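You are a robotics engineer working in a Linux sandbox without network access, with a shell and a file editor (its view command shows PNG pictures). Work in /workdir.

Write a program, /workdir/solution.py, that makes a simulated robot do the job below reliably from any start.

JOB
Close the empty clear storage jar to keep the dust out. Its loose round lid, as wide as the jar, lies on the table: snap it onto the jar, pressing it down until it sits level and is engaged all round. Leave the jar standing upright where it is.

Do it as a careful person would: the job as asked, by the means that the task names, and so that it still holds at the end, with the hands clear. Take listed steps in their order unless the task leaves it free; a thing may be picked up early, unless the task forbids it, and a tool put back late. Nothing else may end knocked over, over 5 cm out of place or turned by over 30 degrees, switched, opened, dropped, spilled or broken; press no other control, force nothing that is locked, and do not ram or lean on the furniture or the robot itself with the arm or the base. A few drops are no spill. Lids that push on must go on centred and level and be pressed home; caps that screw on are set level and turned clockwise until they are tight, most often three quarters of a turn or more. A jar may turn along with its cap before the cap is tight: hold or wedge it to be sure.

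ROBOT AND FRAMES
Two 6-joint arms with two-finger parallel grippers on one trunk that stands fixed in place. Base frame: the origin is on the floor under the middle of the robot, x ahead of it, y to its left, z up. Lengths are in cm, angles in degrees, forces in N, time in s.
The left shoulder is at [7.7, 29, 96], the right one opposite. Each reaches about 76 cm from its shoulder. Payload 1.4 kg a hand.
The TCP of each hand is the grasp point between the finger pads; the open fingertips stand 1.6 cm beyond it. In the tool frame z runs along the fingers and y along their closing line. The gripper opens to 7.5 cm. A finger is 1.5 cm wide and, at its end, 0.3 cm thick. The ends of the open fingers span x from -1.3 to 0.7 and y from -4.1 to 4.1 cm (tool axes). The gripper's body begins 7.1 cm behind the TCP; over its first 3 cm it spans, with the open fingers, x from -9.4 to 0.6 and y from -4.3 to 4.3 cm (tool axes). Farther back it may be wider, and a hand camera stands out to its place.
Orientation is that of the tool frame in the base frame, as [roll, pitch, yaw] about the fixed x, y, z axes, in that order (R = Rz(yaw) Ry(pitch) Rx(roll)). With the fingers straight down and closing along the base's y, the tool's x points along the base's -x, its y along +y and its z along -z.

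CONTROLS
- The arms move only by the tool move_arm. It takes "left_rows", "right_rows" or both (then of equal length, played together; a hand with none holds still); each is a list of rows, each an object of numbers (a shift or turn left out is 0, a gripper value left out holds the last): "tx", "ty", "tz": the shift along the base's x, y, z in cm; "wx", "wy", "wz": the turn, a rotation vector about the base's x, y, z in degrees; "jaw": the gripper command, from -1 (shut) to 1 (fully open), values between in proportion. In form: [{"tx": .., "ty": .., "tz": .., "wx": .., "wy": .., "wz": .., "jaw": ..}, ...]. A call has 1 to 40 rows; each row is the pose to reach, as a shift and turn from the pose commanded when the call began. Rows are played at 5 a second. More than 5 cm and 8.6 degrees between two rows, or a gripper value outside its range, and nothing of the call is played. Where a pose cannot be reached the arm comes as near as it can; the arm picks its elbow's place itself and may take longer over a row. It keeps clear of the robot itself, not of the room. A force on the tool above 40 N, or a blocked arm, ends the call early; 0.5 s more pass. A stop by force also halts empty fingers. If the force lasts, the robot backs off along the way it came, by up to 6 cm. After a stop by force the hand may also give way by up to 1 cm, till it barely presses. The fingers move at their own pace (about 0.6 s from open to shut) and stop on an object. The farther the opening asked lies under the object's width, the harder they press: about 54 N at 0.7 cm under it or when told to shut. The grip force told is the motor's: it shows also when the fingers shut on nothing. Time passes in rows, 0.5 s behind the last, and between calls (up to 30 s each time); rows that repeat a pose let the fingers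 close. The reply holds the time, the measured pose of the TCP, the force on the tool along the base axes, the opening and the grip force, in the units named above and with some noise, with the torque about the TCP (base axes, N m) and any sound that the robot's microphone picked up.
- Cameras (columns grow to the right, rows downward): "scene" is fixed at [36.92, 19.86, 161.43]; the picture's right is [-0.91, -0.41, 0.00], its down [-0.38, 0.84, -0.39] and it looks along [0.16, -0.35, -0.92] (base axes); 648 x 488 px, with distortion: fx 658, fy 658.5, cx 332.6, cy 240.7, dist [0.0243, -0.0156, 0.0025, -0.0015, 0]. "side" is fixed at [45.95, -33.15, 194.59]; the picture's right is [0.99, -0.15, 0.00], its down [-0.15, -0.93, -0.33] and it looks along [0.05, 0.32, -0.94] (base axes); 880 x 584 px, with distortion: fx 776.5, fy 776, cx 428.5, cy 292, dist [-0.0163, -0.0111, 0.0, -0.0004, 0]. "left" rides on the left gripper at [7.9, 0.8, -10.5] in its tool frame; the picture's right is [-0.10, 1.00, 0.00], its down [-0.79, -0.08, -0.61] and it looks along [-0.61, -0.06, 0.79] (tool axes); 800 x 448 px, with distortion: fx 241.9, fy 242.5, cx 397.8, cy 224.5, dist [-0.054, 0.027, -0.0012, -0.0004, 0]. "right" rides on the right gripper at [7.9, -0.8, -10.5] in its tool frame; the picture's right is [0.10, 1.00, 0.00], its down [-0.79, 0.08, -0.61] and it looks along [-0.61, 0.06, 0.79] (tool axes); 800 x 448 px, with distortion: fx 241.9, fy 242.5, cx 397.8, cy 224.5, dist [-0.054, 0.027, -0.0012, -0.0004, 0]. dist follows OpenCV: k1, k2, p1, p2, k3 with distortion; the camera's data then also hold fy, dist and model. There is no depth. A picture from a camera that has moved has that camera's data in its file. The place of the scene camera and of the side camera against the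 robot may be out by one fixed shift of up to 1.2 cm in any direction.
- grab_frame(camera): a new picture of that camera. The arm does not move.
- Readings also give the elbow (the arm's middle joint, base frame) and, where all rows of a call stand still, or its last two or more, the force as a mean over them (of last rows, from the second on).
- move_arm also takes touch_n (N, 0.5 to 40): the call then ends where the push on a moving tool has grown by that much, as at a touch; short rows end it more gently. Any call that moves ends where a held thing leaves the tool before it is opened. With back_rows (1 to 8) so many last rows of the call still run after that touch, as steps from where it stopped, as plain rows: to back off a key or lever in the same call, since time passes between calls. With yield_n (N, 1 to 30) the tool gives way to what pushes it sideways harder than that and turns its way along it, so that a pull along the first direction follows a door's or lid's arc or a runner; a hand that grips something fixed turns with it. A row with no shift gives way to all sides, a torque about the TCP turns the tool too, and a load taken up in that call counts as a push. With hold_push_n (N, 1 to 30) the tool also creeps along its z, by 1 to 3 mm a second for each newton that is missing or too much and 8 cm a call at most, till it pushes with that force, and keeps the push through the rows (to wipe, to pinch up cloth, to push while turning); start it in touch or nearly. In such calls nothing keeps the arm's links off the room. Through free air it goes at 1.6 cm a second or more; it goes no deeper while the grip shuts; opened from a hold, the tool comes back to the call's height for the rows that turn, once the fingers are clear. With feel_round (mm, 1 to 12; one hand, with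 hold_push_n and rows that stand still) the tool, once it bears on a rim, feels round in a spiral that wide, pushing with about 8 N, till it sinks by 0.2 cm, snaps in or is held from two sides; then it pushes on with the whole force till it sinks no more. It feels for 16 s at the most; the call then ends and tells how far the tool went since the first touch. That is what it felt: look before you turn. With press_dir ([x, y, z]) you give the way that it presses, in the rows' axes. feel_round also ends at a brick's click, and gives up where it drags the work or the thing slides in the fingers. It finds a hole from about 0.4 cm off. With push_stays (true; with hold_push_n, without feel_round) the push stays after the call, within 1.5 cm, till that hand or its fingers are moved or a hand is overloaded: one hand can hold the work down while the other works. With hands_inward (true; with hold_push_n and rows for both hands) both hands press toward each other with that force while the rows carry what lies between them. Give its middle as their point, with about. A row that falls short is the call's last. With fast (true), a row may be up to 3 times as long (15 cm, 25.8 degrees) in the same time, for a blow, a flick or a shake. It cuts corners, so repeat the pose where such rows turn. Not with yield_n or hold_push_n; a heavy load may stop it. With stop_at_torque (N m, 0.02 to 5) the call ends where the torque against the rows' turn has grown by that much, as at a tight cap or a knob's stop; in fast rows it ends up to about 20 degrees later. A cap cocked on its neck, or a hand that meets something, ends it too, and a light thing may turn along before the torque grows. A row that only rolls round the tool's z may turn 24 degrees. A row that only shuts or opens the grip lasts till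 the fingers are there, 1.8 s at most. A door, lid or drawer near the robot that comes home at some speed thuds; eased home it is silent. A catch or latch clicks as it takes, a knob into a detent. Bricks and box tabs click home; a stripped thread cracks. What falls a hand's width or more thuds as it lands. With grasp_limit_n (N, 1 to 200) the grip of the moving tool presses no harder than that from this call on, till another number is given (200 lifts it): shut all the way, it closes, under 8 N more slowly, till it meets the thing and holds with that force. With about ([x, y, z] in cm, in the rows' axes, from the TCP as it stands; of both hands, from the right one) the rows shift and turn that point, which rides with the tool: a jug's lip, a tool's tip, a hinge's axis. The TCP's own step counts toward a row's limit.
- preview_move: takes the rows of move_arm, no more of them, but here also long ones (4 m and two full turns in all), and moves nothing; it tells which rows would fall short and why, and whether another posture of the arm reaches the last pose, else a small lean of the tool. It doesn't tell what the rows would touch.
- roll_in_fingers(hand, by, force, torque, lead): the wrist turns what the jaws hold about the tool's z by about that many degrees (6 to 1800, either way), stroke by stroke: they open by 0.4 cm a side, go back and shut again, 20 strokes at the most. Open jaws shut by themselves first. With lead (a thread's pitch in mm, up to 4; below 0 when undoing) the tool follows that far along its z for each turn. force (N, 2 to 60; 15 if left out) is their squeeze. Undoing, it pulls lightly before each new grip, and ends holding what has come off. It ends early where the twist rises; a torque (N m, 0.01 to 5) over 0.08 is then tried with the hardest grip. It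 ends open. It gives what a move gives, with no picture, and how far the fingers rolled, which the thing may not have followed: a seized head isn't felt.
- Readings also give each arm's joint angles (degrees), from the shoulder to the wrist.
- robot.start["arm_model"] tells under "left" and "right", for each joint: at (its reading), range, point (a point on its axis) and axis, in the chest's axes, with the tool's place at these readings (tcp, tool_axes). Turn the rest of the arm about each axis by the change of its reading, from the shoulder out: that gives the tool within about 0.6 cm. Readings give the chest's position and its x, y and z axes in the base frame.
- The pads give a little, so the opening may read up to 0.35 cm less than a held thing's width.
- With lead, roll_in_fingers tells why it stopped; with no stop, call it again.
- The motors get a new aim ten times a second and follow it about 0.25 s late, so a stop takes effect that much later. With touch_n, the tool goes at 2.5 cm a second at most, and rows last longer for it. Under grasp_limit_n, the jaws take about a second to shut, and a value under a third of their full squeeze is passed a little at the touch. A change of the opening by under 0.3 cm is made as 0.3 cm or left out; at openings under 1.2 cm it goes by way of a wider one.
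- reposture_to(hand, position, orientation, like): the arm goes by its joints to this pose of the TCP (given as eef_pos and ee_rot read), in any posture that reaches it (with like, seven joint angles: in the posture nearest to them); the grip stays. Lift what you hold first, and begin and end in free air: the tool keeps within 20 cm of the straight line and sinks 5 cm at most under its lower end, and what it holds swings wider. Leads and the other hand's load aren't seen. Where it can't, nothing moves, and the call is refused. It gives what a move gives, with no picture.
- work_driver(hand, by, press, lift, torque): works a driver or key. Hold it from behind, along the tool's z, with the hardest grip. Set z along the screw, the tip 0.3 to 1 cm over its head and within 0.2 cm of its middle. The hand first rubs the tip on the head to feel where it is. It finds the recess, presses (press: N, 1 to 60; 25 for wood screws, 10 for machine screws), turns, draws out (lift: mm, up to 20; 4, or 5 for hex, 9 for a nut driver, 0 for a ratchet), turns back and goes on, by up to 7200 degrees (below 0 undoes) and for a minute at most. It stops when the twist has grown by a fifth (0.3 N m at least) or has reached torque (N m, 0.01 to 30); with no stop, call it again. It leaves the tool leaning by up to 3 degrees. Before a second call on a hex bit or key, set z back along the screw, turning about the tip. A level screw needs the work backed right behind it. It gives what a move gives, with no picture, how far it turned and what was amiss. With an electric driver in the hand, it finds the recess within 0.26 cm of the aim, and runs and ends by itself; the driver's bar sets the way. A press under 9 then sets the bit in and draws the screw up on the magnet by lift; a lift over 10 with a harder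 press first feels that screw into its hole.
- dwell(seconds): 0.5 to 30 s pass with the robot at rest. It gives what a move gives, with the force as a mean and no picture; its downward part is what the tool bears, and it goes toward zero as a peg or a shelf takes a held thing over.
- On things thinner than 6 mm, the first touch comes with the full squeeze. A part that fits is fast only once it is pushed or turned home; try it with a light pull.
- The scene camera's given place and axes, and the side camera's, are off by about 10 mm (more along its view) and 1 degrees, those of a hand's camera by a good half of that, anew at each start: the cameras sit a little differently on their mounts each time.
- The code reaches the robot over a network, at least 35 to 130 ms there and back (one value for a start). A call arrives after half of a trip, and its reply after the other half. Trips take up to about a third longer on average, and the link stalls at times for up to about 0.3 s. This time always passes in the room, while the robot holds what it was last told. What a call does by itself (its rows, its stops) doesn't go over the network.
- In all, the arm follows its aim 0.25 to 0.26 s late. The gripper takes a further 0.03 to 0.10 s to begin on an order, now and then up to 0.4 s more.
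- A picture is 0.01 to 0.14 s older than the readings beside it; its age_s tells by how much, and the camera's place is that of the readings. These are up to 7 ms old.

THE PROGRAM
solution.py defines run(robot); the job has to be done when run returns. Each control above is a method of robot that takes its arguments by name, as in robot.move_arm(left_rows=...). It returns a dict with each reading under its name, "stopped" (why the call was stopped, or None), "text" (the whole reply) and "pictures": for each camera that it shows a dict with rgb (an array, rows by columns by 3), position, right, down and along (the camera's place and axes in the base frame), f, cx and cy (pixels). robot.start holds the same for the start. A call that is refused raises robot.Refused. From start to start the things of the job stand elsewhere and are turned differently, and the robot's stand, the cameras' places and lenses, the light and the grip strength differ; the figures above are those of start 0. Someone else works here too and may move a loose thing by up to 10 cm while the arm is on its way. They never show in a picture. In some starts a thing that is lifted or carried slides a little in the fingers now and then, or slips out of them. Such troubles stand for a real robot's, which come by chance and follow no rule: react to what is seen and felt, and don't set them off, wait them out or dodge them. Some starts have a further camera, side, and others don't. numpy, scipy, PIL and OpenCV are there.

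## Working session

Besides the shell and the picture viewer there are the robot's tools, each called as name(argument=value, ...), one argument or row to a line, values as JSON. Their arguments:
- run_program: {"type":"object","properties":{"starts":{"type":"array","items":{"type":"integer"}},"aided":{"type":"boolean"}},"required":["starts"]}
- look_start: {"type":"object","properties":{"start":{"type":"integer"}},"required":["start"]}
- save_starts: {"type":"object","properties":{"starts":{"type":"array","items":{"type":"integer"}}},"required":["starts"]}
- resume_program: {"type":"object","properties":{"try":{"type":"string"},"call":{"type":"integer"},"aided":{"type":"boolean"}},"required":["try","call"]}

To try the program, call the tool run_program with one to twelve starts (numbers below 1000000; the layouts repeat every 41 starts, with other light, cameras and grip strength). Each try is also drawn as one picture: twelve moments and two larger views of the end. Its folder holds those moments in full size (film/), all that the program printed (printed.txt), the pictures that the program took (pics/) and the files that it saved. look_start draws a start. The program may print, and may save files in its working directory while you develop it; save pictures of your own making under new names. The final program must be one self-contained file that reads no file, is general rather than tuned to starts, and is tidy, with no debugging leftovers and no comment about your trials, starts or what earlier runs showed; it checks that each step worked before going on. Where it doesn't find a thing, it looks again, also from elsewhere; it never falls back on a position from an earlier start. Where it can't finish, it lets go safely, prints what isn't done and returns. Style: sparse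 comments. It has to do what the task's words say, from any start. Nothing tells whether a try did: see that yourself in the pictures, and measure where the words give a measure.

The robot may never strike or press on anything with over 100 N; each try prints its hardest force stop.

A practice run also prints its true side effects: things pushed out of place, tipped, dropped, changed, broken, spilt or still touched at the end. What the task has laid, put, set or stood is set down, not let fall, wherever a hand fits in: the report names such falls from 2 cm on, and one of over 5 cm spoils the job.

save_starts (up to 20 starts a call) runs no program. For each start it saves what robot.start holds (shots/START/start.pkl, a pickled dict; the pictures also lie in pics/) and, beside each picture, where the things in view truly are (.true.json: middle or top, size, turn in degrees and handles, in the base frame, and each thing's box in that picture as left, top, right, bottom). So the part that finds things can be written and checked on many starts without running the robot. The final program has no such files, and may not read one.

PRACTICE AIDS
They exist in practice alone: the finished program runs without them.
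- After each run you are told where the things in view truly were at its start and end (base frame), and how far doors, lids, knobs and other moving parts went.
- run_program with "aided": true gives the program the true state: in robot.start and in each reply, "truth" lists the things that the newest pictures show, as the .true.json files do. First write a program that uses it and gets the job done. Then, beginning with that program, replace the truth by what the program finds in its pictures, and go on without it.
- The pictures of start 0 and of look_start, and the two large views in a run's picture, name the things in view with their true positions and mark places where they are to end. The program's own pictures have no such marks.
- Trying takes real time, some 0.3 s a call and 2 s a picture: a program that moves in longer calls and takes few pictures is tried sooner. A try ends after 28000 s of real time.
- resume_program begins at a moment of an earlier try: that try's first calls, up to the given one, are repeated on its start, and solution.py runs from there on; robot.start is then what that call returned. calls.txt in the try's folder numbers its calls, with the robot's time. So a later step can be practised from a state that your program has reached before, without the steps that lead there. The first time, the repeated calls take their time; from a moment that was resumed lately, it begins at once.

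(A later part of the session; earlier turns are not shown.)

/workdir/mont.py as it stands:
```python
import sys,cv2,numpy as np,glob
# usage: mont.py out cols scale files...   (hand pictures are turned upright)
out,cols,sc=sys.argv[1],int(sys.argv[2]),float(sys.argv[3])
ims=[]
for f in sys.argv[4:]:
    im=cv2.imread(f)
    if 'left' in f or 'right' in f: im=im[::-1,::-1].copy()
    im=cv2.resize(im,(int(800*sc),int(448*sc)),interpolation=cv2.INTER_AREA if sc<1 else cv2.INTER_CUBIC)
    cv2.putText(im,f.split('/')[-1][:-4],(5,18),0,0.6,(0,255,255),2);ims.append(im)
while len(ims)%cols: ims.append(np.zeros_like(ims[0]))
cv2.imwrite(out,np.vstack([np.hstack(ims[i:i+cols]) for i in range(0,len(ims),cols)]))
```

run_program(
  starts=[8,10],
  aided=true,
)

```text
start 8: the program ran to its end; ended at 36 s after 26 calls; force stops 0; side effects: none; picture: runs/020_start8/film.png
truly, at the start (base frame, cm): glass storage jar middle [62.3, 13.2, 79.7], turned -27.0 degrees; lid middle [64.0, -10.0, 74.9], turned -90.0 degrees
truly, at the end (base frame, cm): glass storage jar middle [62.3, 13.2, 79.7], turned -27.0 degrees; lid middle [59.2, -6.9, 74.9], turned -85.0 degrees
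truly, parts that move: temperature dial turns from 0 (shut) to 270 (open) degrees: 0 at the start, 0 to 0 on the way, 0 at the end
^^^^^^^^^^^^^^^^^^^
  File "solution.py", line 667, in pick
    self.approach_lid(arm)
    ~~~~~~~~~~~~~~~~~^^^^^
  File "solution.py", line 664, in approach_lid
    raise Setback(f"the {arm.side} camera does not show the fingertips")
<run_path>.Setback: the left camera does not show the fingertips

start 10: the program ran to its end; ended at 282 s after 238 calls; force stops 0; side effects: jar/cap is still touched; picture: runs/020_start10/film.png
truly, at the start (base frame, cm): glass storage jar middle [52.9, 19.6, 79.7], turned -76.0 degrees; lid middle [59.0, -10.0, 74.9], turned -90.0 degrees
truly, at the end (base frame, cm): glass storage jar middle [53.9, 19.5, 79.7], turned -80.0 degrees; lid middle [53.4, 19.7, 88.4], turned -69.0 degrees; turret board middle [83.0, 2.5, 74.9], turned -96.0 degrees; orange-white-red resistor middle [85.7, 37.7, 74.2], turned -62.0 degrees; brown-black-brown resistor middle [86.6, 38.3, 74.2], turned -60.0 degrees; brown-red-red resistor middle [87.5, 38.5, 74.2], turned -60.0 degrees; red-red-brown resistor middle [88.4, 38.8, 74.2], turned -62.0 degrees; circuit board middle [82.5, -8.5, 74.8], turned -86.0 degrees; small snap bushing middle [85.1, 45.7, 74.3], turned -90.0 degrees; small electrolytic capacitor middle [90.8, 37.6, 74.3], turned -55.0 degrees; small snap bushing middle [86.6, 44.7, 74.3], turned -90.0 degrees
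truly, parts that move: temperature dial turns from 0 (shut) to 270 (open) degrees: 0 at the start, 0 to 0 on the way, 0 at the end; volume shaft turns from 0 (shut) to 300 (open) degrees: 0 at the start, 0 to 0 on the way, 0 at the end
[28] T 18.00 side 0 [(0.2, 1.0)] | held [-0.31  0.03  1.35] t19 j0 | open [0.   0.   0.35] t0 j0 [53.3, 19.5]
[49] T 18.00 side 0 [(0.5, 1.0)] | held [ 0.31 -0.03  0.75] t19 j0 | open [ 0.41 -0.01  0.65] t15 j0 [53.2, 19.5]
[69] T 18.00 side 0 [(0.8, 1.0)] | held [0.51 0.01 0.75] t19 j0 | open [0.51 0.01 0.75] t21 j0 [53.2, 19.5]
[91] T 18.00 side 0.30 [(0.2, 1.0)] | held [-0.18  0.37  1.25] t18 j0 | open [-0.02  0.1   0.55] t4 j0 [53.4, 19.4]
[113] T 18.00 side -0.45 [(0.2, 1.0)] | held [ 0.01 -0.51  1.35] t20 j0 | open [ 0.16 -0.27  0.65] t11 j0 [53.5, 19.5]
[135] T 18.00 side 0 [(0.0, 1.0)] | held [-0.41  0.01  1.35] t20 j0 | open [0.   0.   0.35] t0 j0 [53.9, 19.4]
[152] T 18.00 side 0 [(0.8, 1.0), (0, 1.0)] | held [0.   0.   1.05] t20 j1 | open [0.15 0.24 0.65] t7 j0 [53.8, 19.4]
[171] T 10.00 side 0.25 [(0.3, 1.0)] | held [0.29 0.06 0.75] t11 j0 | open [ 0.31 -0.03  0.65] t14 j0 [54.0, 19.5]
[191] T 10.00 side 0 [(0.5, 1.0)] | held [ 0.41 -0.01  0.55] t10 j1 | open [ 0.31 -0.03  0.65] t11 j0 [54.0, 19.5]
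[210] T 0.00 side 0 [(0.3, 0.6)] | held [0.8  0.07 0.85] t1 j2 | open [ 0.41 -0.01  0.65] t15 j0 [53.9, 19.5]
[229] T 0.00 side 0.30 [(0.0, 0.6)] | held [0.23 0.36 0.85] t1 j0 | open [0.25 0.26 0.65] t10 j0 [53.9, 19.5]
[238] held [ 0.3  -0.1   0.65] [-0.64 -0.07 -0.76] 0.79
```

```bash
cd /workdir; grep -v '^ ' runs/020_start8/notes.txt | tail -9 | cut -c1-150; python3 mont.py m.png 3 0.7 $(ls runs/020_start8/pics/*left.png | tail -3)
```

```text
[22] calibrate left [-0.83 -0.05  2.4  -0.07  0.19 -0.04] 5.11
[22] see_lid left [59.09 -6.74 77.8 ] [-0.02  0.04  1.  ] 0.83
[24] calibrate left [-0.82 -0.05  2.4  -0.12  0.19  0.03] 5.10
[24] see_lid left [58.52 -6.34 77.14] [ 0.   -0.01  1.  ] 0.91
[26] calibrate left [-2.04  0.21  3.24  5.37 -0.02 -9.51] 20.47
[26] see_lid left [58.9  -6.13 77.17] [-0.  0.  1.] 0.82
[26] Traceback (most recent call last):
<run_path>.Setback: the left camera does not show the fingertips
```

View /workdir/m.png

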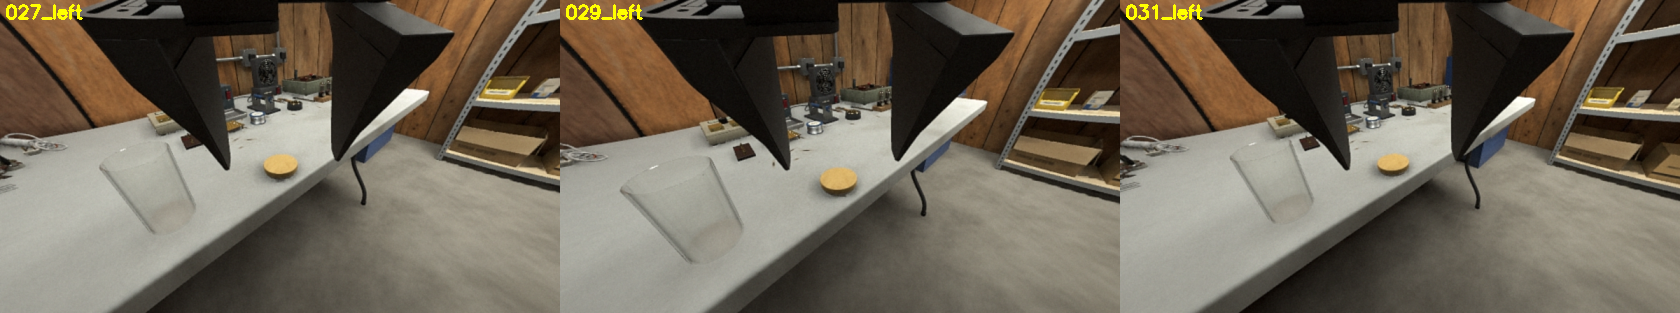

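```bash
cd /workdir && wc -l part1.py part2.py part3.py dev.py exp.py && cat part1.py
```

```text
  323 part1.py
  189 part2.py
  270 part3.py
   51 dev.py
   38 exp.py
  871 total
"""Snap the loose lid onto the storage jar. Lengths in cm, angles in degrees."""
import cv2
import numpy as np
from scipy.ndimage import gaussian_filter1d, map_coordinates
from scipy.optimize import least_squares
from scipy.spatial.transform import Rotation as Rot

TABLE = 74.0
RADIUS = 3.5
JAR_HEIGHT = 11.5
DISC, PLUG, PLUG_RADIUS = 1.03, 0.75, 3.2
UP = np.array([0.0, 0.0, 1.0])
WORKSPACE = np.array([66.0, 5.0, TABLE])
WOOD = 0.085
EDGE_BIAS = np.array([1.2, 1.2, 0.5, 0.0, 0.5])


def unit(v):
    return v / np.linalg.norm(v, axis=-1, keepdims=True)


def turn(vector):
    return Rot.from_rotvec(vector, degrees=True).as_matrix()


def turn_of(matrix):
    return Rot.from_matrix(matrix).as_rotvec(degrees=True)


def angle(a, b):
    return np.degrees(np.arccos(np.clip(a @ b, -1, 1)))


def apart(a, b):
    return np.linalg.norm((np.asarray(a) - b)[..., :2], axis=-1)


def basis(normal):
    first = unit(np.cross(normal, [0.31, 0.95, 0.02]))
    return np.c_[first, np.cross(normal, first), normal]


def radial(a):
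    return np.stack([np.cos(a), np.sin(a), np.zeros_like(a)], -1)


def grid(middle, half, step):
    x, y = (np.arange(-h, h + step / 2, step) for h in np.broadcast_to(half, 2))
    return middle + np.stack(np.meshgrid(x, y, [0.0], indexing="ij"), -1).reshape(-1, 3)


def sample(image, uv):
    return map_coordinates(image, [uv[..., 1], uv[..., 0]], order=1, mode="nearest")


def slopes(image, uv, across, offsets, half_length=2):
    """The image's slope along lines across an outline, each averaged over a short piece of the outline."""
    line = uv[:, None] + offsets[:, None] * across[:, None]
    along = (across[:, ::-1] * [1, -1])[:, None]
    profiles = np.mean([sample(image, line + k * along) for k in range(-half_length, half_length + 1)], 0)
    return gaussian_filter1d(profiles, 3.0, order=1) / (offsets[1] - offsets[0])


def peaks(profiles, offsets):
    i = np.clip(profiles.argmax(1), 1, len(offsets) - 2)
    a, b, c = (profiles[np.arange(len(i)), i + k] for k in (-1, 0, 1))
    shift = np.clip(0.5 * (a - c) / np.minimum(a - 2 * b + c, -1e-6), -1, 1)
    return offsets[i] + shift * (offsets[1] - offsets[0]), b


class View:
    """A picture with its camera."""

    def __init__(self, picture):
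        self.rgb = picture["rgb"].astype(np.float32)
        self.grey = self.rgb.mean(2)
        self.K = np.array([[picture["f"], 0, picture["cx"]],
                           [0, picture.get("fy", picture["f"]), picture["cy"]], [0, 0, 1.0]])
        self.dist = np.array(picture.get("dist", np.zeros(5)), float)
        self.pos = np.array(picture["position"], float)
        self.axes = Rot.from_matrix(np.c_[picture["right"], picture["down"], picture["along"]]).as_matrix()
        self.table = self.table_colour()
        balanced = self.rgb * (self.table.mean() / self.table)
        self.yellow = balanced @ np.array([-0.7, 1.7, -1], np.float32)
        self.wood = cv2.GaussianBlur(self.yellow / (self.grey + 20), (0, 0), 1.0)
        self.relative = cv2.GaussianBlur(self.rgb, (0, 0), 1.0) / self.table
        self.bare = ((self.relative.min(2) > 0.5) & (np.ptp(self.relative, axis=2) < 0.18)).astype(np.float32)

    def table_colour(self):
        points = grid(WORKSPACE + [6, 0, 0], (16, 28), 1.0)
        uv = self.project(points)
        uv = uv[self.inside(uv) & ((points - self.pos) @ self.axes[:, 2] > 3)].astype(int)
        colours = self.rgb[uv[:, 1], uv[:, 0]] if len(uv) > 50 else self.rgb[::8, ::8].reshape(-1, 3)
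        neutral = np.ptp(colours, axis=1) < 0.25 * colours.max(1)
        colours = colours[neutral] if neutral.sum() > 20 else colours
        darkest = colours.min(1)
        low, high = np.percentile(darkest, [70, 92])
        return np.median(colours[(darkest >= low) & (darkest <= high)], 0) + 1

    def project(self, points):
        q = (np.asarray(points) - self.pos) @ self.axes
        depth = np.maximum(q[..., 2], 1e-3)
        x, y = q[..., 0] / depth, q[..., 1] / depth
        k1, k2, p1, p2, k3 = self.dist
        r2 = np.minimum(x * x + y * y, 6)
        gain = 1 + r2 * (k1 + r2 * (k2 + r2 * k3))
        u = x * gain + 2 * p1 * x * y + p2 * (r2 + 2 * x * x)
        v = y * gain + p1 * (r2 + 2 * y * y) + 2 * p2 * x * y
        return np.stack([self.K[0, 0] * u + self.K[0, 2], self.K[1, 1] * v + self.K[1, 2]], -1)

    def rays(self, uv):
        uv = np.array(uv, float).reshape(-1, 1, 2)
        flat = cv2.undistortPointsIter(uv, self.K, self.dist, None, None, (3, 30, 1e-9)).reshape(-1, 2)
        return unit(np.c_[flat, np.ones(len(flat))]) @ self.axes.T

    def inside(self, uv, border=3):
        size = np.array(self.grey.shape[::-1])
        return ((uv >= border) & (uv <= size - 1 - border)).all(-1)

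    def edges(self, points, tangents, outward):
        """Pixels of outline points and the outline's normals there."""
        uv = self.project(points)
        along = unit(self.project(points + 0.01 * tangents) - uv + 1e-9)
        normal = np.stack([along[..., 1], -along[..., 0]], -1)
        side = ((self.project(points + 0.01 * outward) - uv) * normal).sum(-1, keepdims=True)
        return uv, normal * np.sign(side)


def lid_outline(eye):
    """Visible edges in the lid's own frame: points, tangents, outward ways, and which lie within the wood."""
    bevel = 0.06
    ring = radial(np.linspace(0, 2 * np.pi, 120, endpoint=False))
    tangent = np.cross(UP, ring)
    parts = []
    for height, sign in ((-bevel, 1), (bevel - DISC, -1)):
        points = ring * (RADIUS - bevel) + UP * height
        out = unit(np.cross(tangent, eye - points))
        out *= np.sign(out[:, 2:] * sign)
        seen = (out * ring).sum(1) > 0
        parts.append(((points + bevel * out)[seen], tangent[seen], out[seen], np.zeros(seen.sum(), bool)))
    if eye[2] > 1.5:
        seen = ring @ eye > RADIUS + 0.15 * np.linalg.norm(eye)
        points = ring[seen] * (RADIUS - 0.02) - 0.02 * UP
        parts.append((points, tangent[seen], 0 * points - UP, np.ones(seen.sum(), bool)))
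    spread = np.arccos(min(1, RADIUS / np.hypot(*eye[:2])))
    heights = np.linspace(0.2 - DISC, -0.2, 5)[:, None]
    for out in radial(np.arctan2(eye[1], eye[0]) + np.array([-spread, spread])):
        parts.append((out * RADIUS + UP * heights, UP + 0 * heights, out + 0 * heights, np.zeros(5, bool)))
    return [np.concatenate(part) for part in zip(*parts)]


def fit_lid(view, top, normal, widths=(12, 8, 5, 3, 2.5, 2), tilt_spread=10.0):
    """Middle of the lid's top face, its normal, and the share of its outline that was found."""
    expected, share = normal, 0.0
    for width in widths:
        B = basis(normal)
        points, tangents, outward, inner = lid_outline((view.pos - top) @ B)
        uv, across = view.edges(top + points @ B.T, tangents @ B.T, outward @ B.T)
        offsets = np.arange(-width - 3, width + 3.01, 0.25)
        if width > 3:
            gain = np.clip(sample(view.wood, uv[:, None] + offsets[:, None] * across[:, None]) - WOOD, -0.07, 0.05)
            shift = offsets[gain.cumsum(1).argmax(1)]
            ok = ~inner
        else:
            paler, darker = (-slopes(image, uv, across, offsets) for image in (view.yellow, view.grey))
            outer = paler + np.minimum(0.4 * np.abs(darker), 1.5 * np.maximum(paler, 0))
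            shift, strength = peaks(np.where(inner[:, None], darker, outer)[:, 12:-12], offsets[12:-12])
            ok = strength > 1.5
        ok &= (np.abs(shift) < width - 0.2) & view.inside(uv)
        if ok.sum() < 20:
            return top, normal, 0.0
        found = (uv + shift[:, None] * across)[ok]

        def errors(x):
            moved = Rot.from_rotvec(B[:, :2] @ x[3:]).as_matrix() @ B
            off = ((view.project(top + x[:3] + points[ok] @ moved.T) - found) * across[ok]).sum(1)
            return np.r_[off, (moved[:, 2] - expected) / np.radians(tilt_spread)]

        x = least_squares(errors, np.zeros(5), loss="cauchy", f_scale=max(0.4, width / 5), max_nfev=30).x
        gap = max(2, 0.17 * view.K[0, 0] / np.linalg.norm(top - view.pos))
        within, beyond = (sample(view.wood, found + k * gap * across[ok]) for k in (-1, 1))
        clean = inner[ok] | (beyond < 0.8 * within)
        share = (clean & (np.abs(errors(x)[:-3]) < 0.9)).sum() / len(points)
        top, normal = top + x[:3], Rot.from_rotvec(B[:, :2] @ x[3:]).apply(normal)
    return top, normal, share


def jar_outline(eye, feet, count=14):
    """Edges of upright jars at these feet: points, tangents and the ways to their brighter sides.
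    In equal parts: the two sides, the far rim, the near rim, the bottom."""
    to_eye = eye - feet
    facing = np.arctan2(to_eye[:, 1], to_eye[:, 0])[:, None]
    spread = np.arccos(np.minimum(0.99, RADIUS / np.hypot(to_eye[:, 0], to_eye[:, 1])))[:, None]
    t = np.linspace(-1, 1, count)
    one = np.ones(count)
    angles = np.hstack([facing - spread * one, facing + spread * one, facing + np.pi + 0.9 * (np.pi - spread) * t,
                        facing + 0.8 * spread * t, facing + 0.8 * spread * t])
    wall = JAR_HEIGHT * (0.52 + 0.45 * t)
    heights = np.r_[wall, wall, JAR_HEIGHT * one, JAR_HEIGHT * one, 0.15 * one]
    radii = RADIUS - np.repeat([0, 0, 0.05, 0.1, 0.15], count)
    part = np.repeat(np.arange(5), count)[:, None]
    out = radial(angles)
    points = feet[:, None] + out * radii[:, None] + UP * heights[:, None]
    return points, np.where(part < 2, UP, np.cross(UP, out)), np.where(part == 3, -out, out)


def jar_scores(view, feet, blur):
    """How well the picture's gradients follow each jar's outline, per part (0 to 1)."""
    image = cv2.GaussianBlur(np.log(view.grey + 12), (0, 0), blur)
    gx, gy = (cv2.Sobel(image, cv2.CV_32F, *d, ksize=1) / 2 for d in ((1, 0), (0, 1)))
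    uv, across = view.edges(*jar_outline(view.pos, feet))
    at = (uv + 0.5 * blur * across).astype(np.float32)
    gx, gy = (cv2.remap(g, at, None, cv2.INTER_LINEAR) for g in (gx, gy))
    along = gx * across[..., 0] + gy * across[..., 1]
    sideways = gx * across[..., 1] - gy * across[..., 0]
    agree = along / np.sqrt(along ** 2 + 9 * sideways ** 2 + (0.005 / blur) ** 2)
    agree = np.where(np.abs(along) * blur < 0.09, agree, 0.3 * agree)
    return (agree * view.inside(uv)).reshape(len(feet), 5, -1).mean(2)


def search_jar(view, middle, half):
    """Best place for the jar's foot within half of middle, and its score."""
    weights = np.array([0.28, 0.28, 0.16, 0.1, 0.18])
    pixel = np.linalg.norm(middle + 6 * UP - view.pos) / view.K[0, 0]
    feet = grid(middle, half, 0.4)
    floor = view.project(feet[:, None] + 2.5 * radial(np.arange(8) * np.pi / 4))
    feet = feet[view.inside(view.project(feet + 6 * UP)) & (sample(view.bare, floor).mean(1) > 0.7)]
    if not len(feet):
        return middle, 0.0
    scores = jar_scores(view, feet, max(1.0, 0.25 / pixel)) @ weights
    best = []
    for _ in range(5):
        foot = feet[scores.argmax()]
        scores[apart(feet, foot) < 1.5] = -1
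        near = grid(foot, 0.5, 0.1)
        fine = jar_scores(view, near, max(1.0, 0.12 / pixel)) @ weights
        best.append((near[fine.argmax()], fine.max()))
    return max(best, key=lambda b: b[1])


def wood_blobs(view):
    wood = ((view.wood > WOOD) & (view.relative[..., 0] > np.maximum(0.22, view.relative[..., 1]))).astype(np.uint8)
    count, labels, stats, _ = cv2.connectedComponentsWithStats(cv2.morphologyEx(wood, cv2.MORPH_OPEN, np.ones((3, 3))))
    return [np.argwhere(labels == k)[:, ::-1] for k in range(1, count) if 120 < stats[k, 4] < 40000]


def search_lid(view, middle, reach, tilt_spread=10.0):
    """The lid that is seen within reach of middle: top, normal and share of its outline."""
    best = (middle, UP, 0.0)
    for blob in wood_blobs(view):
        rays = view.rays(blob[::max(1, len(blob) // 600)])
        way = unit(rays.mean(0))
        width = np.ptp(rays @ unit(np.cross(way, UP)))
        guess = view.pos + way * 2 * RADIUS / width + 0.5 * UP
        slack = 0.15 * np.linalg.norm(guess - view.pos) + 2
        if apart(guess, middle) < reach + slack and abs(guess[2] - middle[2]) < slack:
            span = width * view.K[0, 0]
            widths = np.maximum(span * np.array([0.14, 0.08, 0.04, 0, 0, 0]), [6, 4, 3.5, 3, 2.5, 2])
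            fit = fit_lid(view, guess, UP, np.round(widths * 4) / 4, tilt_spread)
            if fit[2] > best[2] and apart(fit[0], middle) < reach and abs(fit[0][2] - middle[2]) < slack:
                best = fit
    return best


def fit_jar(view, rim, axis, widths=(9, 5, 3, 2), height_spread=0.4, tilt_spread=4.0, dbg=None):
    """Middle of the jar's rim, its axis, and the length of wall found on the poorer side."""
    expected_height, expected_axis, length = rim[2], axis, 0.0
    count = 45
    part = np.repeat(np.arange(5), count)
    image, bare = np.log(view.grey + 12), view.bare
    for width in widths:
        B = basis(axis)
        points, tangents, outward = (a[0] for a in jar_outline((view.pos - rim) @ B, -JAR_HEIGHT * UP[None], count))
        uv, across = view.edges(rim + points @ B.T, tangents @ B.T, outward @ B.T)
        offsets = np.arange(-width - 8, width + 8.01, 0.25)
        line = uv[:, None] + (offsets + EDGE_BIAS[part, None])[..., None] * across[:, None]
        profiles = gaussian_filter1d(sample(image, line).reshape(5, count, -1), 1.0, axis=1).reshape(5 * count, -1)
        rise = 4 * gaussian_filter1d(profiles, 3.0, order=1)
        beyond = np.max([np.abs(rise[:, 32 + k:len(offsets) - 32 + k]) for k in range(12, 25, 2)], 0)
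        shift, strength = peaks(np.minimum(rise[:, 32:-32], 0.1) - 0.8 * beyond, offsets[32:-32])
        steep = np.where(np.abs(offsets - shift[:, None]) < 1.1, rise, -1)
        shift = peaks(steep, offsets)[0]
        ok = (strength > np.where(part < 2, 0.006, 0.003)) & (np.abs(shift) < width) & view.inside(uv, 6)
        around = uv[:, None] + (shift[:, None] + np.arange(-4, 5, 2))[..., None] * across[:, None]
        ok &= (part < 2) | (sample(bare, around).min(1) > 0.5)
        if min((ok & (part == k)).sum() for k in (0, 1)) < 4:
            return rim, axis, 0.0
        found = (uv + shift[:, None] * across)[ok]
        weight = np.where(part < 2, 1, 0.5)[ok]

        def errors(x):
            moved = Rot.from_rotvec(B[:, :2] @ x[3:]).as_matrix() @ B
            off = ((view.project(rim + x[:3] + points[ok] @ moved.T) - found) * across[ok]).sum(1)
            return np.r_[off * weight, (rim[2] + x[2] - expected_height) / height_spread,
                         (moved[:, 2] - expected_axis) / np.radians(tilt_spread)]

        def loss(z):
            scale = max(0.35, width / 6) ** 2
            rho = np.array([scale * np.log1p(z / scale), 1 / (1 + z / scale), 0 * z])
            rho[:, -4:] = [z[-4:], np.ones(4), np.zeros(4)]
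            return rho

        x = least_squares(errors, np.zeros(5), loss=loss, max_nfev=30).x
        good = np.abs(errors(x)[:-4]) < 0.7 * weight
        length = min((good & (part[ok] == k)).sum() for k in (0, 1)) * 0.9 * JAR_HEIGHT / count
        rim, axis = rim + x[:3], Rot.from_rotvec(B[:, :2] @ x[3:]).apply(axis)
    if dbg is not None: dbg.update(found=found, good=good, part=part[ok])
    return rim, axis, length


def fingertips(view, guesses):
    """Pixel of each fingertip; the fingers are dark against the table and point up in the picture."""
    grey = cv2.GaussianBlur(view.grey, (0, 0), 0.5)
    tips = []
    for x, y in guesses.astype(int) - [35, 30]:
        patch = grey[y:y + 75, x:x + 70]
        dark = cv2.resize(patch, None, fx=4, fy=4) < np.percentile(patch, [3, 60]).mean()
        labels = cv2.connectedComponents(cv2.morphologyEx(dark.astype(np.uint8), cv2.MORPH_OPEN, np.ones((5, 5))))[1]
        finger = np.bincount(labels[-1][labels[-1] > 0], minlength=1).argmax()
        rows, columns = np.nonzero(labels == finger)
        end = rows < rows.min() + 12
        tips.append([x + (columns[end].mean() + 0.5) / 4 - 0.5, y + rows.min() / 4 - 0.5])
    return np.array(tips)
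```

```bash
cd /workdir && cat part2.py
```

```text
# Per joint: the command offset that friction swallows (degrees) and the stiffness (N m/rad).
SLACK = np.array([0.22, 0.95, 0.25, 0.25, 0.3, 0.22])
STIFFNESS = np.array([80, 80, 80, 10, 10, 10])
TIP = np.array([0.6, 0.0, 1.55])
OPEN_TIPS = TIP + [[0, -3.85, 0], [0, 3.85, 0]]
ELBOW_RESERVE = 0.8


class Setback(Exception):
    """A step did not work out."""


def heading(yaw):
    return radial(np.radians(np.asarray(yaw, float)))


def pose(yaw, lean):
    """Fingers down, leaning forward by lean, toward yaw."""
    return turn([0, 0, yaw]) @ turn([0, -lean, 0]) @ np.diag([-1.0, 1, -1])


def swing(a, b):
    """The smallest turn that takes a to b."""
    return turn(unit(np.cross(a, b) + 1e-12) * angle(a, b))


class Arm:
    """One arm. Orientations are those the hand truly has: the reading times self.skew."""

    def __init__(self, robot, side, sounds):
        self.robot, self.side, self.sounds = robot, side, sounds
        model, chest = robot.start["arm_model"][side], np.array(robot.start["chest position"])
        self.joints = [i for i, (low, high) in enumerate(model["range"]) if high > low]
        self.zero, self.range, axes, points = (np.array(model[k], float)[self.joints]
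                                               for k in ("at", "range", "axis", "point"))
        self.axes, self.points = unit(axes), points + chest
        self.zero_tcp = np.array(model["tcp"]) + chest
        self.zero_turn = Rot.from_matrix(np.array(model["tool_axes"]).T).as_matrix()
        self.base = self.points[0]
        self.span = np.linalg.norm(np.diff(self.points[1:4], axis=0), axis=1).sum()
        wrist = self.zero_turn.T @ (self.points[3] - self.zero_tcp)
        self.wrist = np.array([-np.hypot(*wrist[:2]), 0, wrist[2]])
        self.skew = np.eye(3)
        self.height_error = 0.0
        self.calibrated = False
        self.lid = None
        self.read(robot.start)
        self.commanded = self.p, self.R
        view = View(robot.start["pictures"][side])
        self.given_mount = self.mount = self.R.T @ (view.pos - self.p), self.R.T @ view.axes

    @property
    def tool(self):
        return self.R @ self.skew

    def forward(self, q):
        steps = Rot.from_rotvec(self.axes * (q - self.zero)[:, None], degrees=True).as_matrix()
        R, shift, axes, points = np.eye(3), np.zeros(3), [], []
        for step, axis, point in zip(steps, self.axes, self.points):
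            axes.append(R @ axis)
            points.append(R @ point + shift)
            shift, R = shift + R @ (point - step @ point), R @ step
        p = R @ self.zero_tcp + shift
        return p, R @ self.zero_turn, np.r_[np.radians(np.cross(axes, p - np.array(points))).T, np.array(axes).T]

    def inverse(self, p, R, q):
        weights = np.array([1, 1, 1, 0.3, 0.3, 0.3])
        low, high = self.range[:, 0] + 1, self.range[:, 1] - 1
        low[2] = 24  # keeps the elbow bent
        for _ in range(60):
            at, turned, J = self.forward(q)
            error, J = weights * np.r_[p - at, turn_of(R @ turned.T)], weights[:, None] * J
            step = np.linalg.solve(J.T @ J + 1e-4 * np.eye(6), J.T @ error)
            if q[2] + step[2] < low[2]:
                J[:, 2] = 0
                step = np.linalg.solve(J.T @ J + 1e-4 * np.eye(6), J.T @ error)
                step[2] = low[2] - q[2]
            q = np.clip(q + step * min(1, 15 / (np.abs(step).max() + 1e-9)), low, high)
            if np.abs(step).max() < 1e-3:
                break
        return q

    def yaw_to(self, p):
        return np.degrees(np.arctan2(p[1] - self.base[1], p[0] - self.base[0]))

    def least_lean(self, p, aside=0.0):
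        """The lean it takes to reach p with the hand turned aside by that angle; inf if none does."""
        leans = np.arange(0, 80, 0.5)
        turns = Rot.from_euler("yz", np.c_[-leans, 0 * leans + aside], degrees=True).as_matrix()
        wrists = turns @ (np.diag([-1.0, 1, -1]) @ self.skew.T @ self.wrist) + [apart(p, self.base), 0, p[2]]
        out = np.hypot(wrists[:, 0], wrists[:, 1]) - apart(self.points[1], self.base)
        fits = np.hypot(out, wrists[:, 2] - self.points[1, 2]) < self.span - ELBOW_RESERVE
        return leans[fits.argmax()] if fits.any() else np.inf

    def reaching(self, p, yaw, lean):
        return pose(yaw, max(lean, min(78, self.least_lean(p, yaw - self.yaw_to(p)))))

    def read(self, reply):
        def value(name):
            return np.array(reply[f"{self.side}_{name}"], float)

        self.p, self.R = value("eef_pos"), Rot.from_euler("xyz", value("ee_rot"), degrees=True).as_matrix()
        self.q = self.inverse(self.p, self.R, value("joint angles")[self.joints])
        self.width = float(value("grip_width"))

    def play(self, postures, jaw=None, **options):
        for first in range(0, len(postures), 40):
            rows = []
            for q in postures[first:first + 40]:
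                p, R, _ = self.forward(q)
                change = np.r_[p - self.commanded[0], turn_of(R @ self.commanded[1].T)]
                rows.append(dict(zip(("tx", "ty", "tz", "wx", "wy", "wz"), map(float, change))))
                if jaw is not None:
                    rows[-1]["jaw"] = jaw
            reply = self.robot.move_arm(**{self.side + "_rows": rows}, **options)
            self.read(reply)
            if reply.get("heard"):
                self.sounds.append(str(reply["heard"]))
            if reply["stopped"]:
                self.commanded = self.p, self.R
                raise Setback(f"the {self.side} arm was stopped: {reply['stopped']}")
            self.commanded = p, R

    def follow(self, waypoints, step=3.0, jaw=None):
        """Through (position, orientation) pairs, each joint led by its slack."""
        p, R, q, postures = self.p, self.R, self.q, []
        for goal, orientation in waypoints:
            shift, twist = goal - p, turn_of(orientation @ self.skew.T @ R.T)
            count = int(max(1, np.ceil(np.linalg.norm(shift) / step), np.ceil(np.linalg.norm(twist) / 2 / step)))
            for t in np.arange(1, count + 1) / count:
                ahead = self.inverse(p + shift * t, turn(twist * t) @ R, q)
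                postures.append(ahead + SLACK * np.clip((ahead - q) * count / 0.15, -1, 1))
                q = ahead
            p, R = goal, turn(twist) @ R
        self.play(postures + [postures[-1], q], jaw)

    def move(self, p, orientation=None, **options):
        self.follow([(np.asarray(p, float), self.tool if orientation is None else orientation)], **options)

    def settle(self, p, orientation, tolerance=0.1, tries=3):
        weights = np.array([1, 1, 1, 0.05, 0.05, 0.05])
        damping = np.diag([0.02, 0.12, 0.02, 0.02, 0.02, 0.02]) ** 2
        for _ in range(tries):
            error = np.r_[p - self.p, turn_of(orientation @ self.tool.T)]
            if np.linalg.norm(error[:3]) < tolerance and np.linalg.norm(error[3:]) < 1.5:
                return
            J = weights[:, None] * self.forward(self.q)[2]
            step = np.linalg.solve(J.T @ J + damping, J.T @ (weights * error))
            led = self.q + step + SLACK * np.clip(step / 0.12, -1, 1)
            self.play([led, led, self.q + step])

    def grip(self, jaw, force=None):
        self.play([self.q] * (6 if force else 4), jaw, **({"grasp_limit_n": force} if force else {}))

    def look(self):
        view = View(self.robot.grab_frame(camera=self.side)["pictures"][self.side])
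        self.R = view.axes @ self.given_mount[1].T
        self.p = view.pos - self.R @ self.given_mount[0]
        self.q = self.inverse(self.p, self.R, self.q)
        return self.place_camera(view)

    def place_camera(self, view):
        view.pos, view.axes = self.p + self.tool @ self.mount[0], self.tool @ self.mount[1]
        return view

    def calibrate(self, view):
        """Finds how the camera sits on the hand from where it sees the open fingertips."""
        place, axes = view.pos, view.axes = self.given_mount
        tips = fingertips(view, view.project(OPEN_TIPS))

        def errors(x):
            view.pos, view.axes = place + x[:3], turn(x[3:]) @ axes
            return np.r_[(view.project(OPEN_TIPS) - tips).ravel() / 0.4, x[:3] / 0.5, x[3:] / 0.6]

        x = least_squares(errors, np.zeros(6)).x
        self.calibrated = np.linalg.norm(errors(x)) < 5
        note('calibrate', self.side, x, np.linalg.norm(errors(x)))
        if self.calibrated:
            self.mount = view.pos, view.axes
        self.place_camera(view)

    def level(self, view, upward, point):
        """Corrects the hand's orientation so that upward is up; returns where point then lies."""
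        correction = swing(upward, UP)
        self.skew = self.R.T @ correction @ self.tool
        self.place_camera(view)
        return self.p + correction @ (point - self.p)
```

```bash
cd /workdir && cat part3.py
```

```text
SAFE_HEIGHT = TABLE + JAR_HEIGHT + 5
LID_TOP = TABLE + DISC + PLUG
MOST_LEAN = 50.0
HULL = np.concatenate([np.linspace(a, b, 6) * [1, side, 1] for side in (-1, 1) for a, b in (
    ([0.7, 4.1, 1.6], [2, 7, -5]), ([-1.3, 4.1, 1.6], [-3, 7, -5]), ([2, 7, -5], [3, 5, -14]),
    ([-3, 7, -5], [-9.4, 4.3, -7.1]), ([-9.4, 4.3, -7.1], [-9.4, 0, -7.1]), ([-9.4, 4.3, -7.1], [-8, 4.3, -22]),
    ([3, 5, -14], [0, 4.3, -24]), ([9.5, 2.5, -10], [3, 2.5, -12]), ([2, 0, 2], [2, 3.5, 0]), ([-2, 0, 4], [-2, 3.5, 2]))])


def hand_at(top, yaw, lean, short=-0.35, below=1.15):
    """TCP that puts the fingertips short of and below the middle of the lid's top."""
    return top - short * heading(yaw) - below * UP - pose(yaw, lean) @ TIP


class Job:
    def __init__(self, robot):
        self.robot, self.sounds = robot, []
        self.arms = [Arm(robot, side, self.sounds) for side in ("right", "left")]
        self.fixed = [name for name in ("side", "scene") if name in robot.start["pictures"]]
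        self.lid = self.jar = None
        self.table_views = []

    def survey(self, pictures):
        lids, jars, self.table_views = [], [], []
        for name in self.fixed:
            view = View(pictures[name])
            top, _, share = search_lid(view, WORKSPACE, 45, tilt_spread=2)
            if share > 0.55:
                top = view.pos + (top - view.pos) * (view.pos[2] - LID_TOP) / (view.pos[2] - top[2])
                lids.append((share, top))
                self.table_views.append((view, top))
            foot, score = search_jar(view, WORKSPACE, (22, 36))
            if score > 0.48:
                jars.append((score, foot))
        self.lid, self.jar = agreed(lids), agreed(jars)
        self.surveyed_lid = self.lid
        note('survey', self.lid, self.jar)

    def clearance(self, p, orientation):
        points = p + HULL @ orientation.T
        beside = np.maximum(apart(points, self.jar) - RADIUS, 0)
        return np.hypot(beside, np.maximum(points[:, 2] - TABLE - JAR_HEIGHT, 0)).min()

    def grasp_way(self, arm, top, lean, most=MOST_LEAN):
        """Best (merit, yaw, lean) for the hand at a lid on the table, or None."""
        best = None
        for aside in (0, 8, -8, 16, -16, 24, -24):
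            yaw = arm.yaw_to(top) + aside
            needed = max(lean, arm.least_lean(hand_at(top, yaw, 45) + 0.5 * heading(yaw), aside))
            if needed > most:
                continue
            p = hand_at(top, yaw, needed)
            room = min(self.clearance(p + h * (UP - 0.4 * heading(yaw)), pose(yaw, needed)) for h in (0, 3, 7))
            merit = min(room, 4) - 0.04 * abs(aside) - 0.1 * max(0, needed - 42)
            if room > 1.2 and (best is None or merit > best[0]):
                best = merit, yaw, needed
            if room > 4:
                break
        return best

    def free_spots(self):
        spots = grid(np.array([self.lid[0] - 2, 0, LID_TOP]), (10, 18), 2.0)
        patch = grid(-(LID_TOP - TABLE) * UP, 6, 1.0)
        patch = patch[apart(patch, np.zeros(3)) < 5.8]
        free = np.zeros(len(spots), bool)
        for view, top in self.table_views:
            points = spots[:, None] + patch + (top - self.surveyed_lid) * [1, 1, 0]
            uv = view.project(points)
            bare = (sample(view.bare, uv) > 0.5) | (apart(points, top) < RADIUS + 1.5)
            free |= (bare & view.inside(uv)).mean(1) > 0.97
        return spots[free]

    def relay_spot(self, giver, taker):
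        best = None
        for spot in self.free_spots():
            take = self.grasp_way(taker, spot, self.carry_lean(taker))
            give = take and self.grasp_way(giver, spot, 36)
            if give:
                merit = min(take[0], give[0]) + 0.2 * (take[0] + give[0]) - 0.03 * apart(spot, self.lid)
                if best is None or merit > best[0]:
                    best = merit, spot, give[2]
        return best

    def jar_lean(self, arm):
        return arm.least_lean(self.jar + (JAR_HEIGHT + 2) * UP)

    def carry_lean(self, arm):
        return float(np.clip(self.jar_lean(arm) + 2, 34, 47))

    def plan(self):
        """The arm that takes the lid, and the spot and lean for passing it to the other arm, if needed."""
        routes = []
        for placer, other in (self.arms, self.arms[::-1]):
            strain = max(0, self.jar_lean(placer) - 46)
            if self.grasp_way(placer, self.lid, self.carry_lean(placer), MOST_LEAN + 4 * (placer.side == 'right')):
                routes.append((strain, placer, None))
            elif self.grasp_way(other, self.lid, 36, MOST_LEAN + 4):
                relay = self.relay_spot(other, placer)
                if relay:
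                    routes.append((strain + 7 - min(relay[0], 3), other, relay[1:]))
        note('routes', [(round(c, 1), a.side, r) for c, a, r in routes])
        if not routes:
            raise Setback("no arm reaches both the lid and the jar")
        return min(routes, key=lambda route: route[0])[1:]

    def travel(self, arm, p, orientation):
        """Straight there, or over the top where the jar is in the way."""
        twist = turn_of(orientation @ arm.tool.T)
        room = [self.clearance(arm.p + t * (p - arm.p), turn(t * twist) @ arm.tool) for t in np.linspace(0, 1, 25)]
        waypoints = []
        if min(room) < min(3, room[0] - 0.3, room[-1] - 0.3):
            for place, turned in ((arm.p, arm.tool), (p, orientation)):
                if place[2] < SAFE_HEIGHT - 1:
                    waypoints.append(self.above(arm, place, turned))
        arm.follow(waypoints + [(p, orientation)])

    def above(self, arm, p, orientation):
        yaw, lean = yaw_and_lean(orientation)
        high = np.r_[p[:2], max(SAFE_HEIGHT, p[2])] - 2.5 * heading(yaw)
        return high, arm.reaching(high, yaw, lean)

    def park(self, arm):
        home = np.array([30, arm.base[1], 100.0])
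        if apart(arm.p, home) > 8:
            arm.follow([self.above(arm, arm.p, arm.tool), (home, pose(0, 10))], step=4)

    def see_lid(self, arm, view):
        """The lid on the table as this hand sees it; it also shows the hand which way is up."""
        expected = self.lid + arm.height_error * UP
        top, normal, share = max(search_lid(view, expected, 16), fit_lid(view, expected, UP), key=lambda fit: fit[2])
        note('see_lid', arm.side, top, normal, share)
        if share < 0.5 or angle(normal, UP) > 16:
            raise Setback("the lid is not in sight")
        top = arm.level(view, normal, top)
        arm.height_error = top[2] - LID_TOP
        self.lid = np.r_[top[:2], LID_TOP]
        return top

    def approach_lid(self, arm):
        for back in (18, 15, 21):
            yaw = arm.yaw_to(self.lid)
            p = np.r_[self.lid[:2], SAFE_HEIGHT] - back * heading(yaw)
            self.travel(arm, p, pose(yaw, 22))
            view = arm.look()
            if not arm.calibrated:
                arm.calibrate(view)
            self.see_lid(arm, view)
            if arm.calibrated:
                return
        raise Setback(f"the {arm.side} camera does not show the fingertips")

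    def pick(self, arm, lean):
        self.approach_lid(arm)
        top = self.lid
        for rise in (7, 2.4):
            way = self.grasp_way(arm, top, lean, MOST_LEAN + 5)
            if way is None:
                raise Setback("there is no way to the lid")
            _, yaw, needed = way
            p = hand_at(top, yaw, needed) + rise * (UP - 0.4 * heading(yaw))
            self.travel(arm, p, arm.reaching(p, yaw, needed))
            top = self.see_lid(arm, arm.look())
        p, orientation = hand_at(top, yaw, needed), pose(yaw, needed)
        arm.follow([(p + 1.5 * UP - 0.3 * heading(yaw), orientation)], step=1)
        arm.settle(p + 1.5 * UP - 0.3 * heading(yaw), orientation, tolerance=0.2, tries=1)
        top = self.see_lid(arm, arm.look())
        p = hand_at(top, yaw, needed)
        arm.move(p, orientation, step=0.6)
        arm.settle(p, orientation, tolerance=0.2, tries=2)
        note('at grasp', arm.p - p, 'lean', needed, 'skew', turn_of(arm.skew))
        arm.grip(-1, force=25)
        note('width', arm.width)
        if not 6.4 < arm.width < 7.3:
            raise Setback("the lid is not in the fingers")
        arm.lid = arm.tool.T @ (top - arm.p), arm.tool.T @ UP
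        arm.move(arm.p + 3 * UP - heading(yaw), step=1)
        self.see_held_lid(arm, arm.look())

    def see_held_lid(self, arm, view):
        top, normal = arm.p + arm.tool @ arm.lid[0], arm.tool @ arm.lid[1]
        top, normal, share = fit_lid(view, top, normal)
        note('held', arm.tool.T @ (top - arm.p), arm.tool.T @ normal, share)
        if share < 0.45:
            raise Setback("the lid is not seen in the fingers")
        arm.lid = arm.tool.T @ (top - arm.p), arm.tool.T @ normal

    def hand_for_lid(self, arm, top, normal, yaw):
        """The hand's pose that brings the held lid to top, facing along normal."""
        orientation = pose(yaw, 45)
        orientation = swing(orientation @ arm.lid[1], normal) @ orientation
        return top - orientation @ arm.lid[0], orientation

    def set_down(self, arm, spot):
        yaw, lean = yaw_and_lean(arm.tool)
        way = self.grasp_way(arm, spot, lean, MOST_LEAN + 8)
        yaw = way[1] if way else arm.yaw_to(spot)
        p, orientation = self.hand_for_lid(arm, spot + arm.height_error * UP, UP, yaw)
        self.travel(arm, p + 2.5 * UP, orientation)
        arm.move(p - 0.3 * UP, step=0.6)
        note('set down', arm.p - p)
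        arm.grip(1)
        arm.lid, self.lid = None, spot
        arm.move(arm.p + 3 * UP - heading(yaw), step=1)
        self.see_lid(arm, arm.look())

    def see_jar(self, arm, view, reach, height_spread):
        expected = self.jar + arm.height_error * UP
        foot, score = search_jar(view, expected, reach)
        rim, axis, length = fit_jar(view, foot + JAR_HEIGHT * UP, UP, height_spread=height_spread, tilt_spread=1.0)
        note('see_jar', foot, round(score, 2), rim, np.degrees(axis[:2]), length)
        if length < 2:
            raise Setback("the jar is not in sight")
        rim = arm.level(view, axis, rim)
        arm.height_error = rim[2] - TABLE - JAR_HEIGHT
        self.jar = np.r_[rim[:2], TABLE]
        return rim

    def tilted(self, arm, rim, tilt, ahead, dip):
        """The hand's pose with the lid's near edge low: its plug ahead of the mouth's near wall, and dipped into it."""
        yaw = arm.yaw_to(rim)
        forward = heading(yaw)
        for tilt in np.arange(tilt, tilt + 40, 0.5):
            normal = np.cos(np.radians(tilt)) * UP - np.sin(np.radians(tilt)) * forward
            uphill = np.cross(np.cross(normal, forward), normal)
            lowest = rim + (ahead - PLUG_RADIUS) * forward - dip * UP
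            top = lowest + (DISC + PLUG) * normal + PLUG_RADIUS * unit(uphill)
            p, orientation = self.hand_for_lid(arm, top, normal, yaw)
            if arm.least_lean(p) <= yaw_and_lean(orientation)[1]:
                break
        return p, orientation, tilt

    def hover(self, arm, tilt):
        rim = self.jar + (JAR_HEIGHT + arm.height_error) * UP
        for ahead, dip, reach, spread in ((-10, -9, 12, 1.0), (-1, -3.5, 2, 0.5), (0.7, -1.0, 1, 0.3)):
            p, orientation, _ = self.tilted(arm, rim, 0 if ahead < -5 else tilt, ahead, dip)
            self.travel(arm, p, orientation)
            view = arm.look()
            self.see_held_lid(arm, view)
            rim = self.see_jar(arm, view, reach, spread)
            check(self, arm, rim)
        return rim

    def fetch(self):
        """Ends with the lid in the hand that is to close the jar."""
        arm, relay = self.plan()
        other = self.arms[arm is self.arms[0]]
        self.park(other)
        if relay:
            self.pick(arm, relay[1])
            self.set_down(arm, relay[0])
            self.park(arm)
            arm = other
        self.pick(arm, self.carry_lean(arm))
        return arm


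def yaw_and_lean(orientation):
    side = orientation[:, 1]
    yaw = np.degrees(np.arctan2(-side[0], side[1]))
    return yaw, np.degrees(np.arctan2(orientation[:, 2] @ heading(yaw), -orientation[2, 2]))


def agreed(findings):
    """The mean of the findings that lie near the most certain one."""
    if not findings:
        return None
    best = max(findings, key=lambda finding: finding[0])[1]
    return np.mean([place for _, place in findings if apart(place, best) < 6], 0)
```

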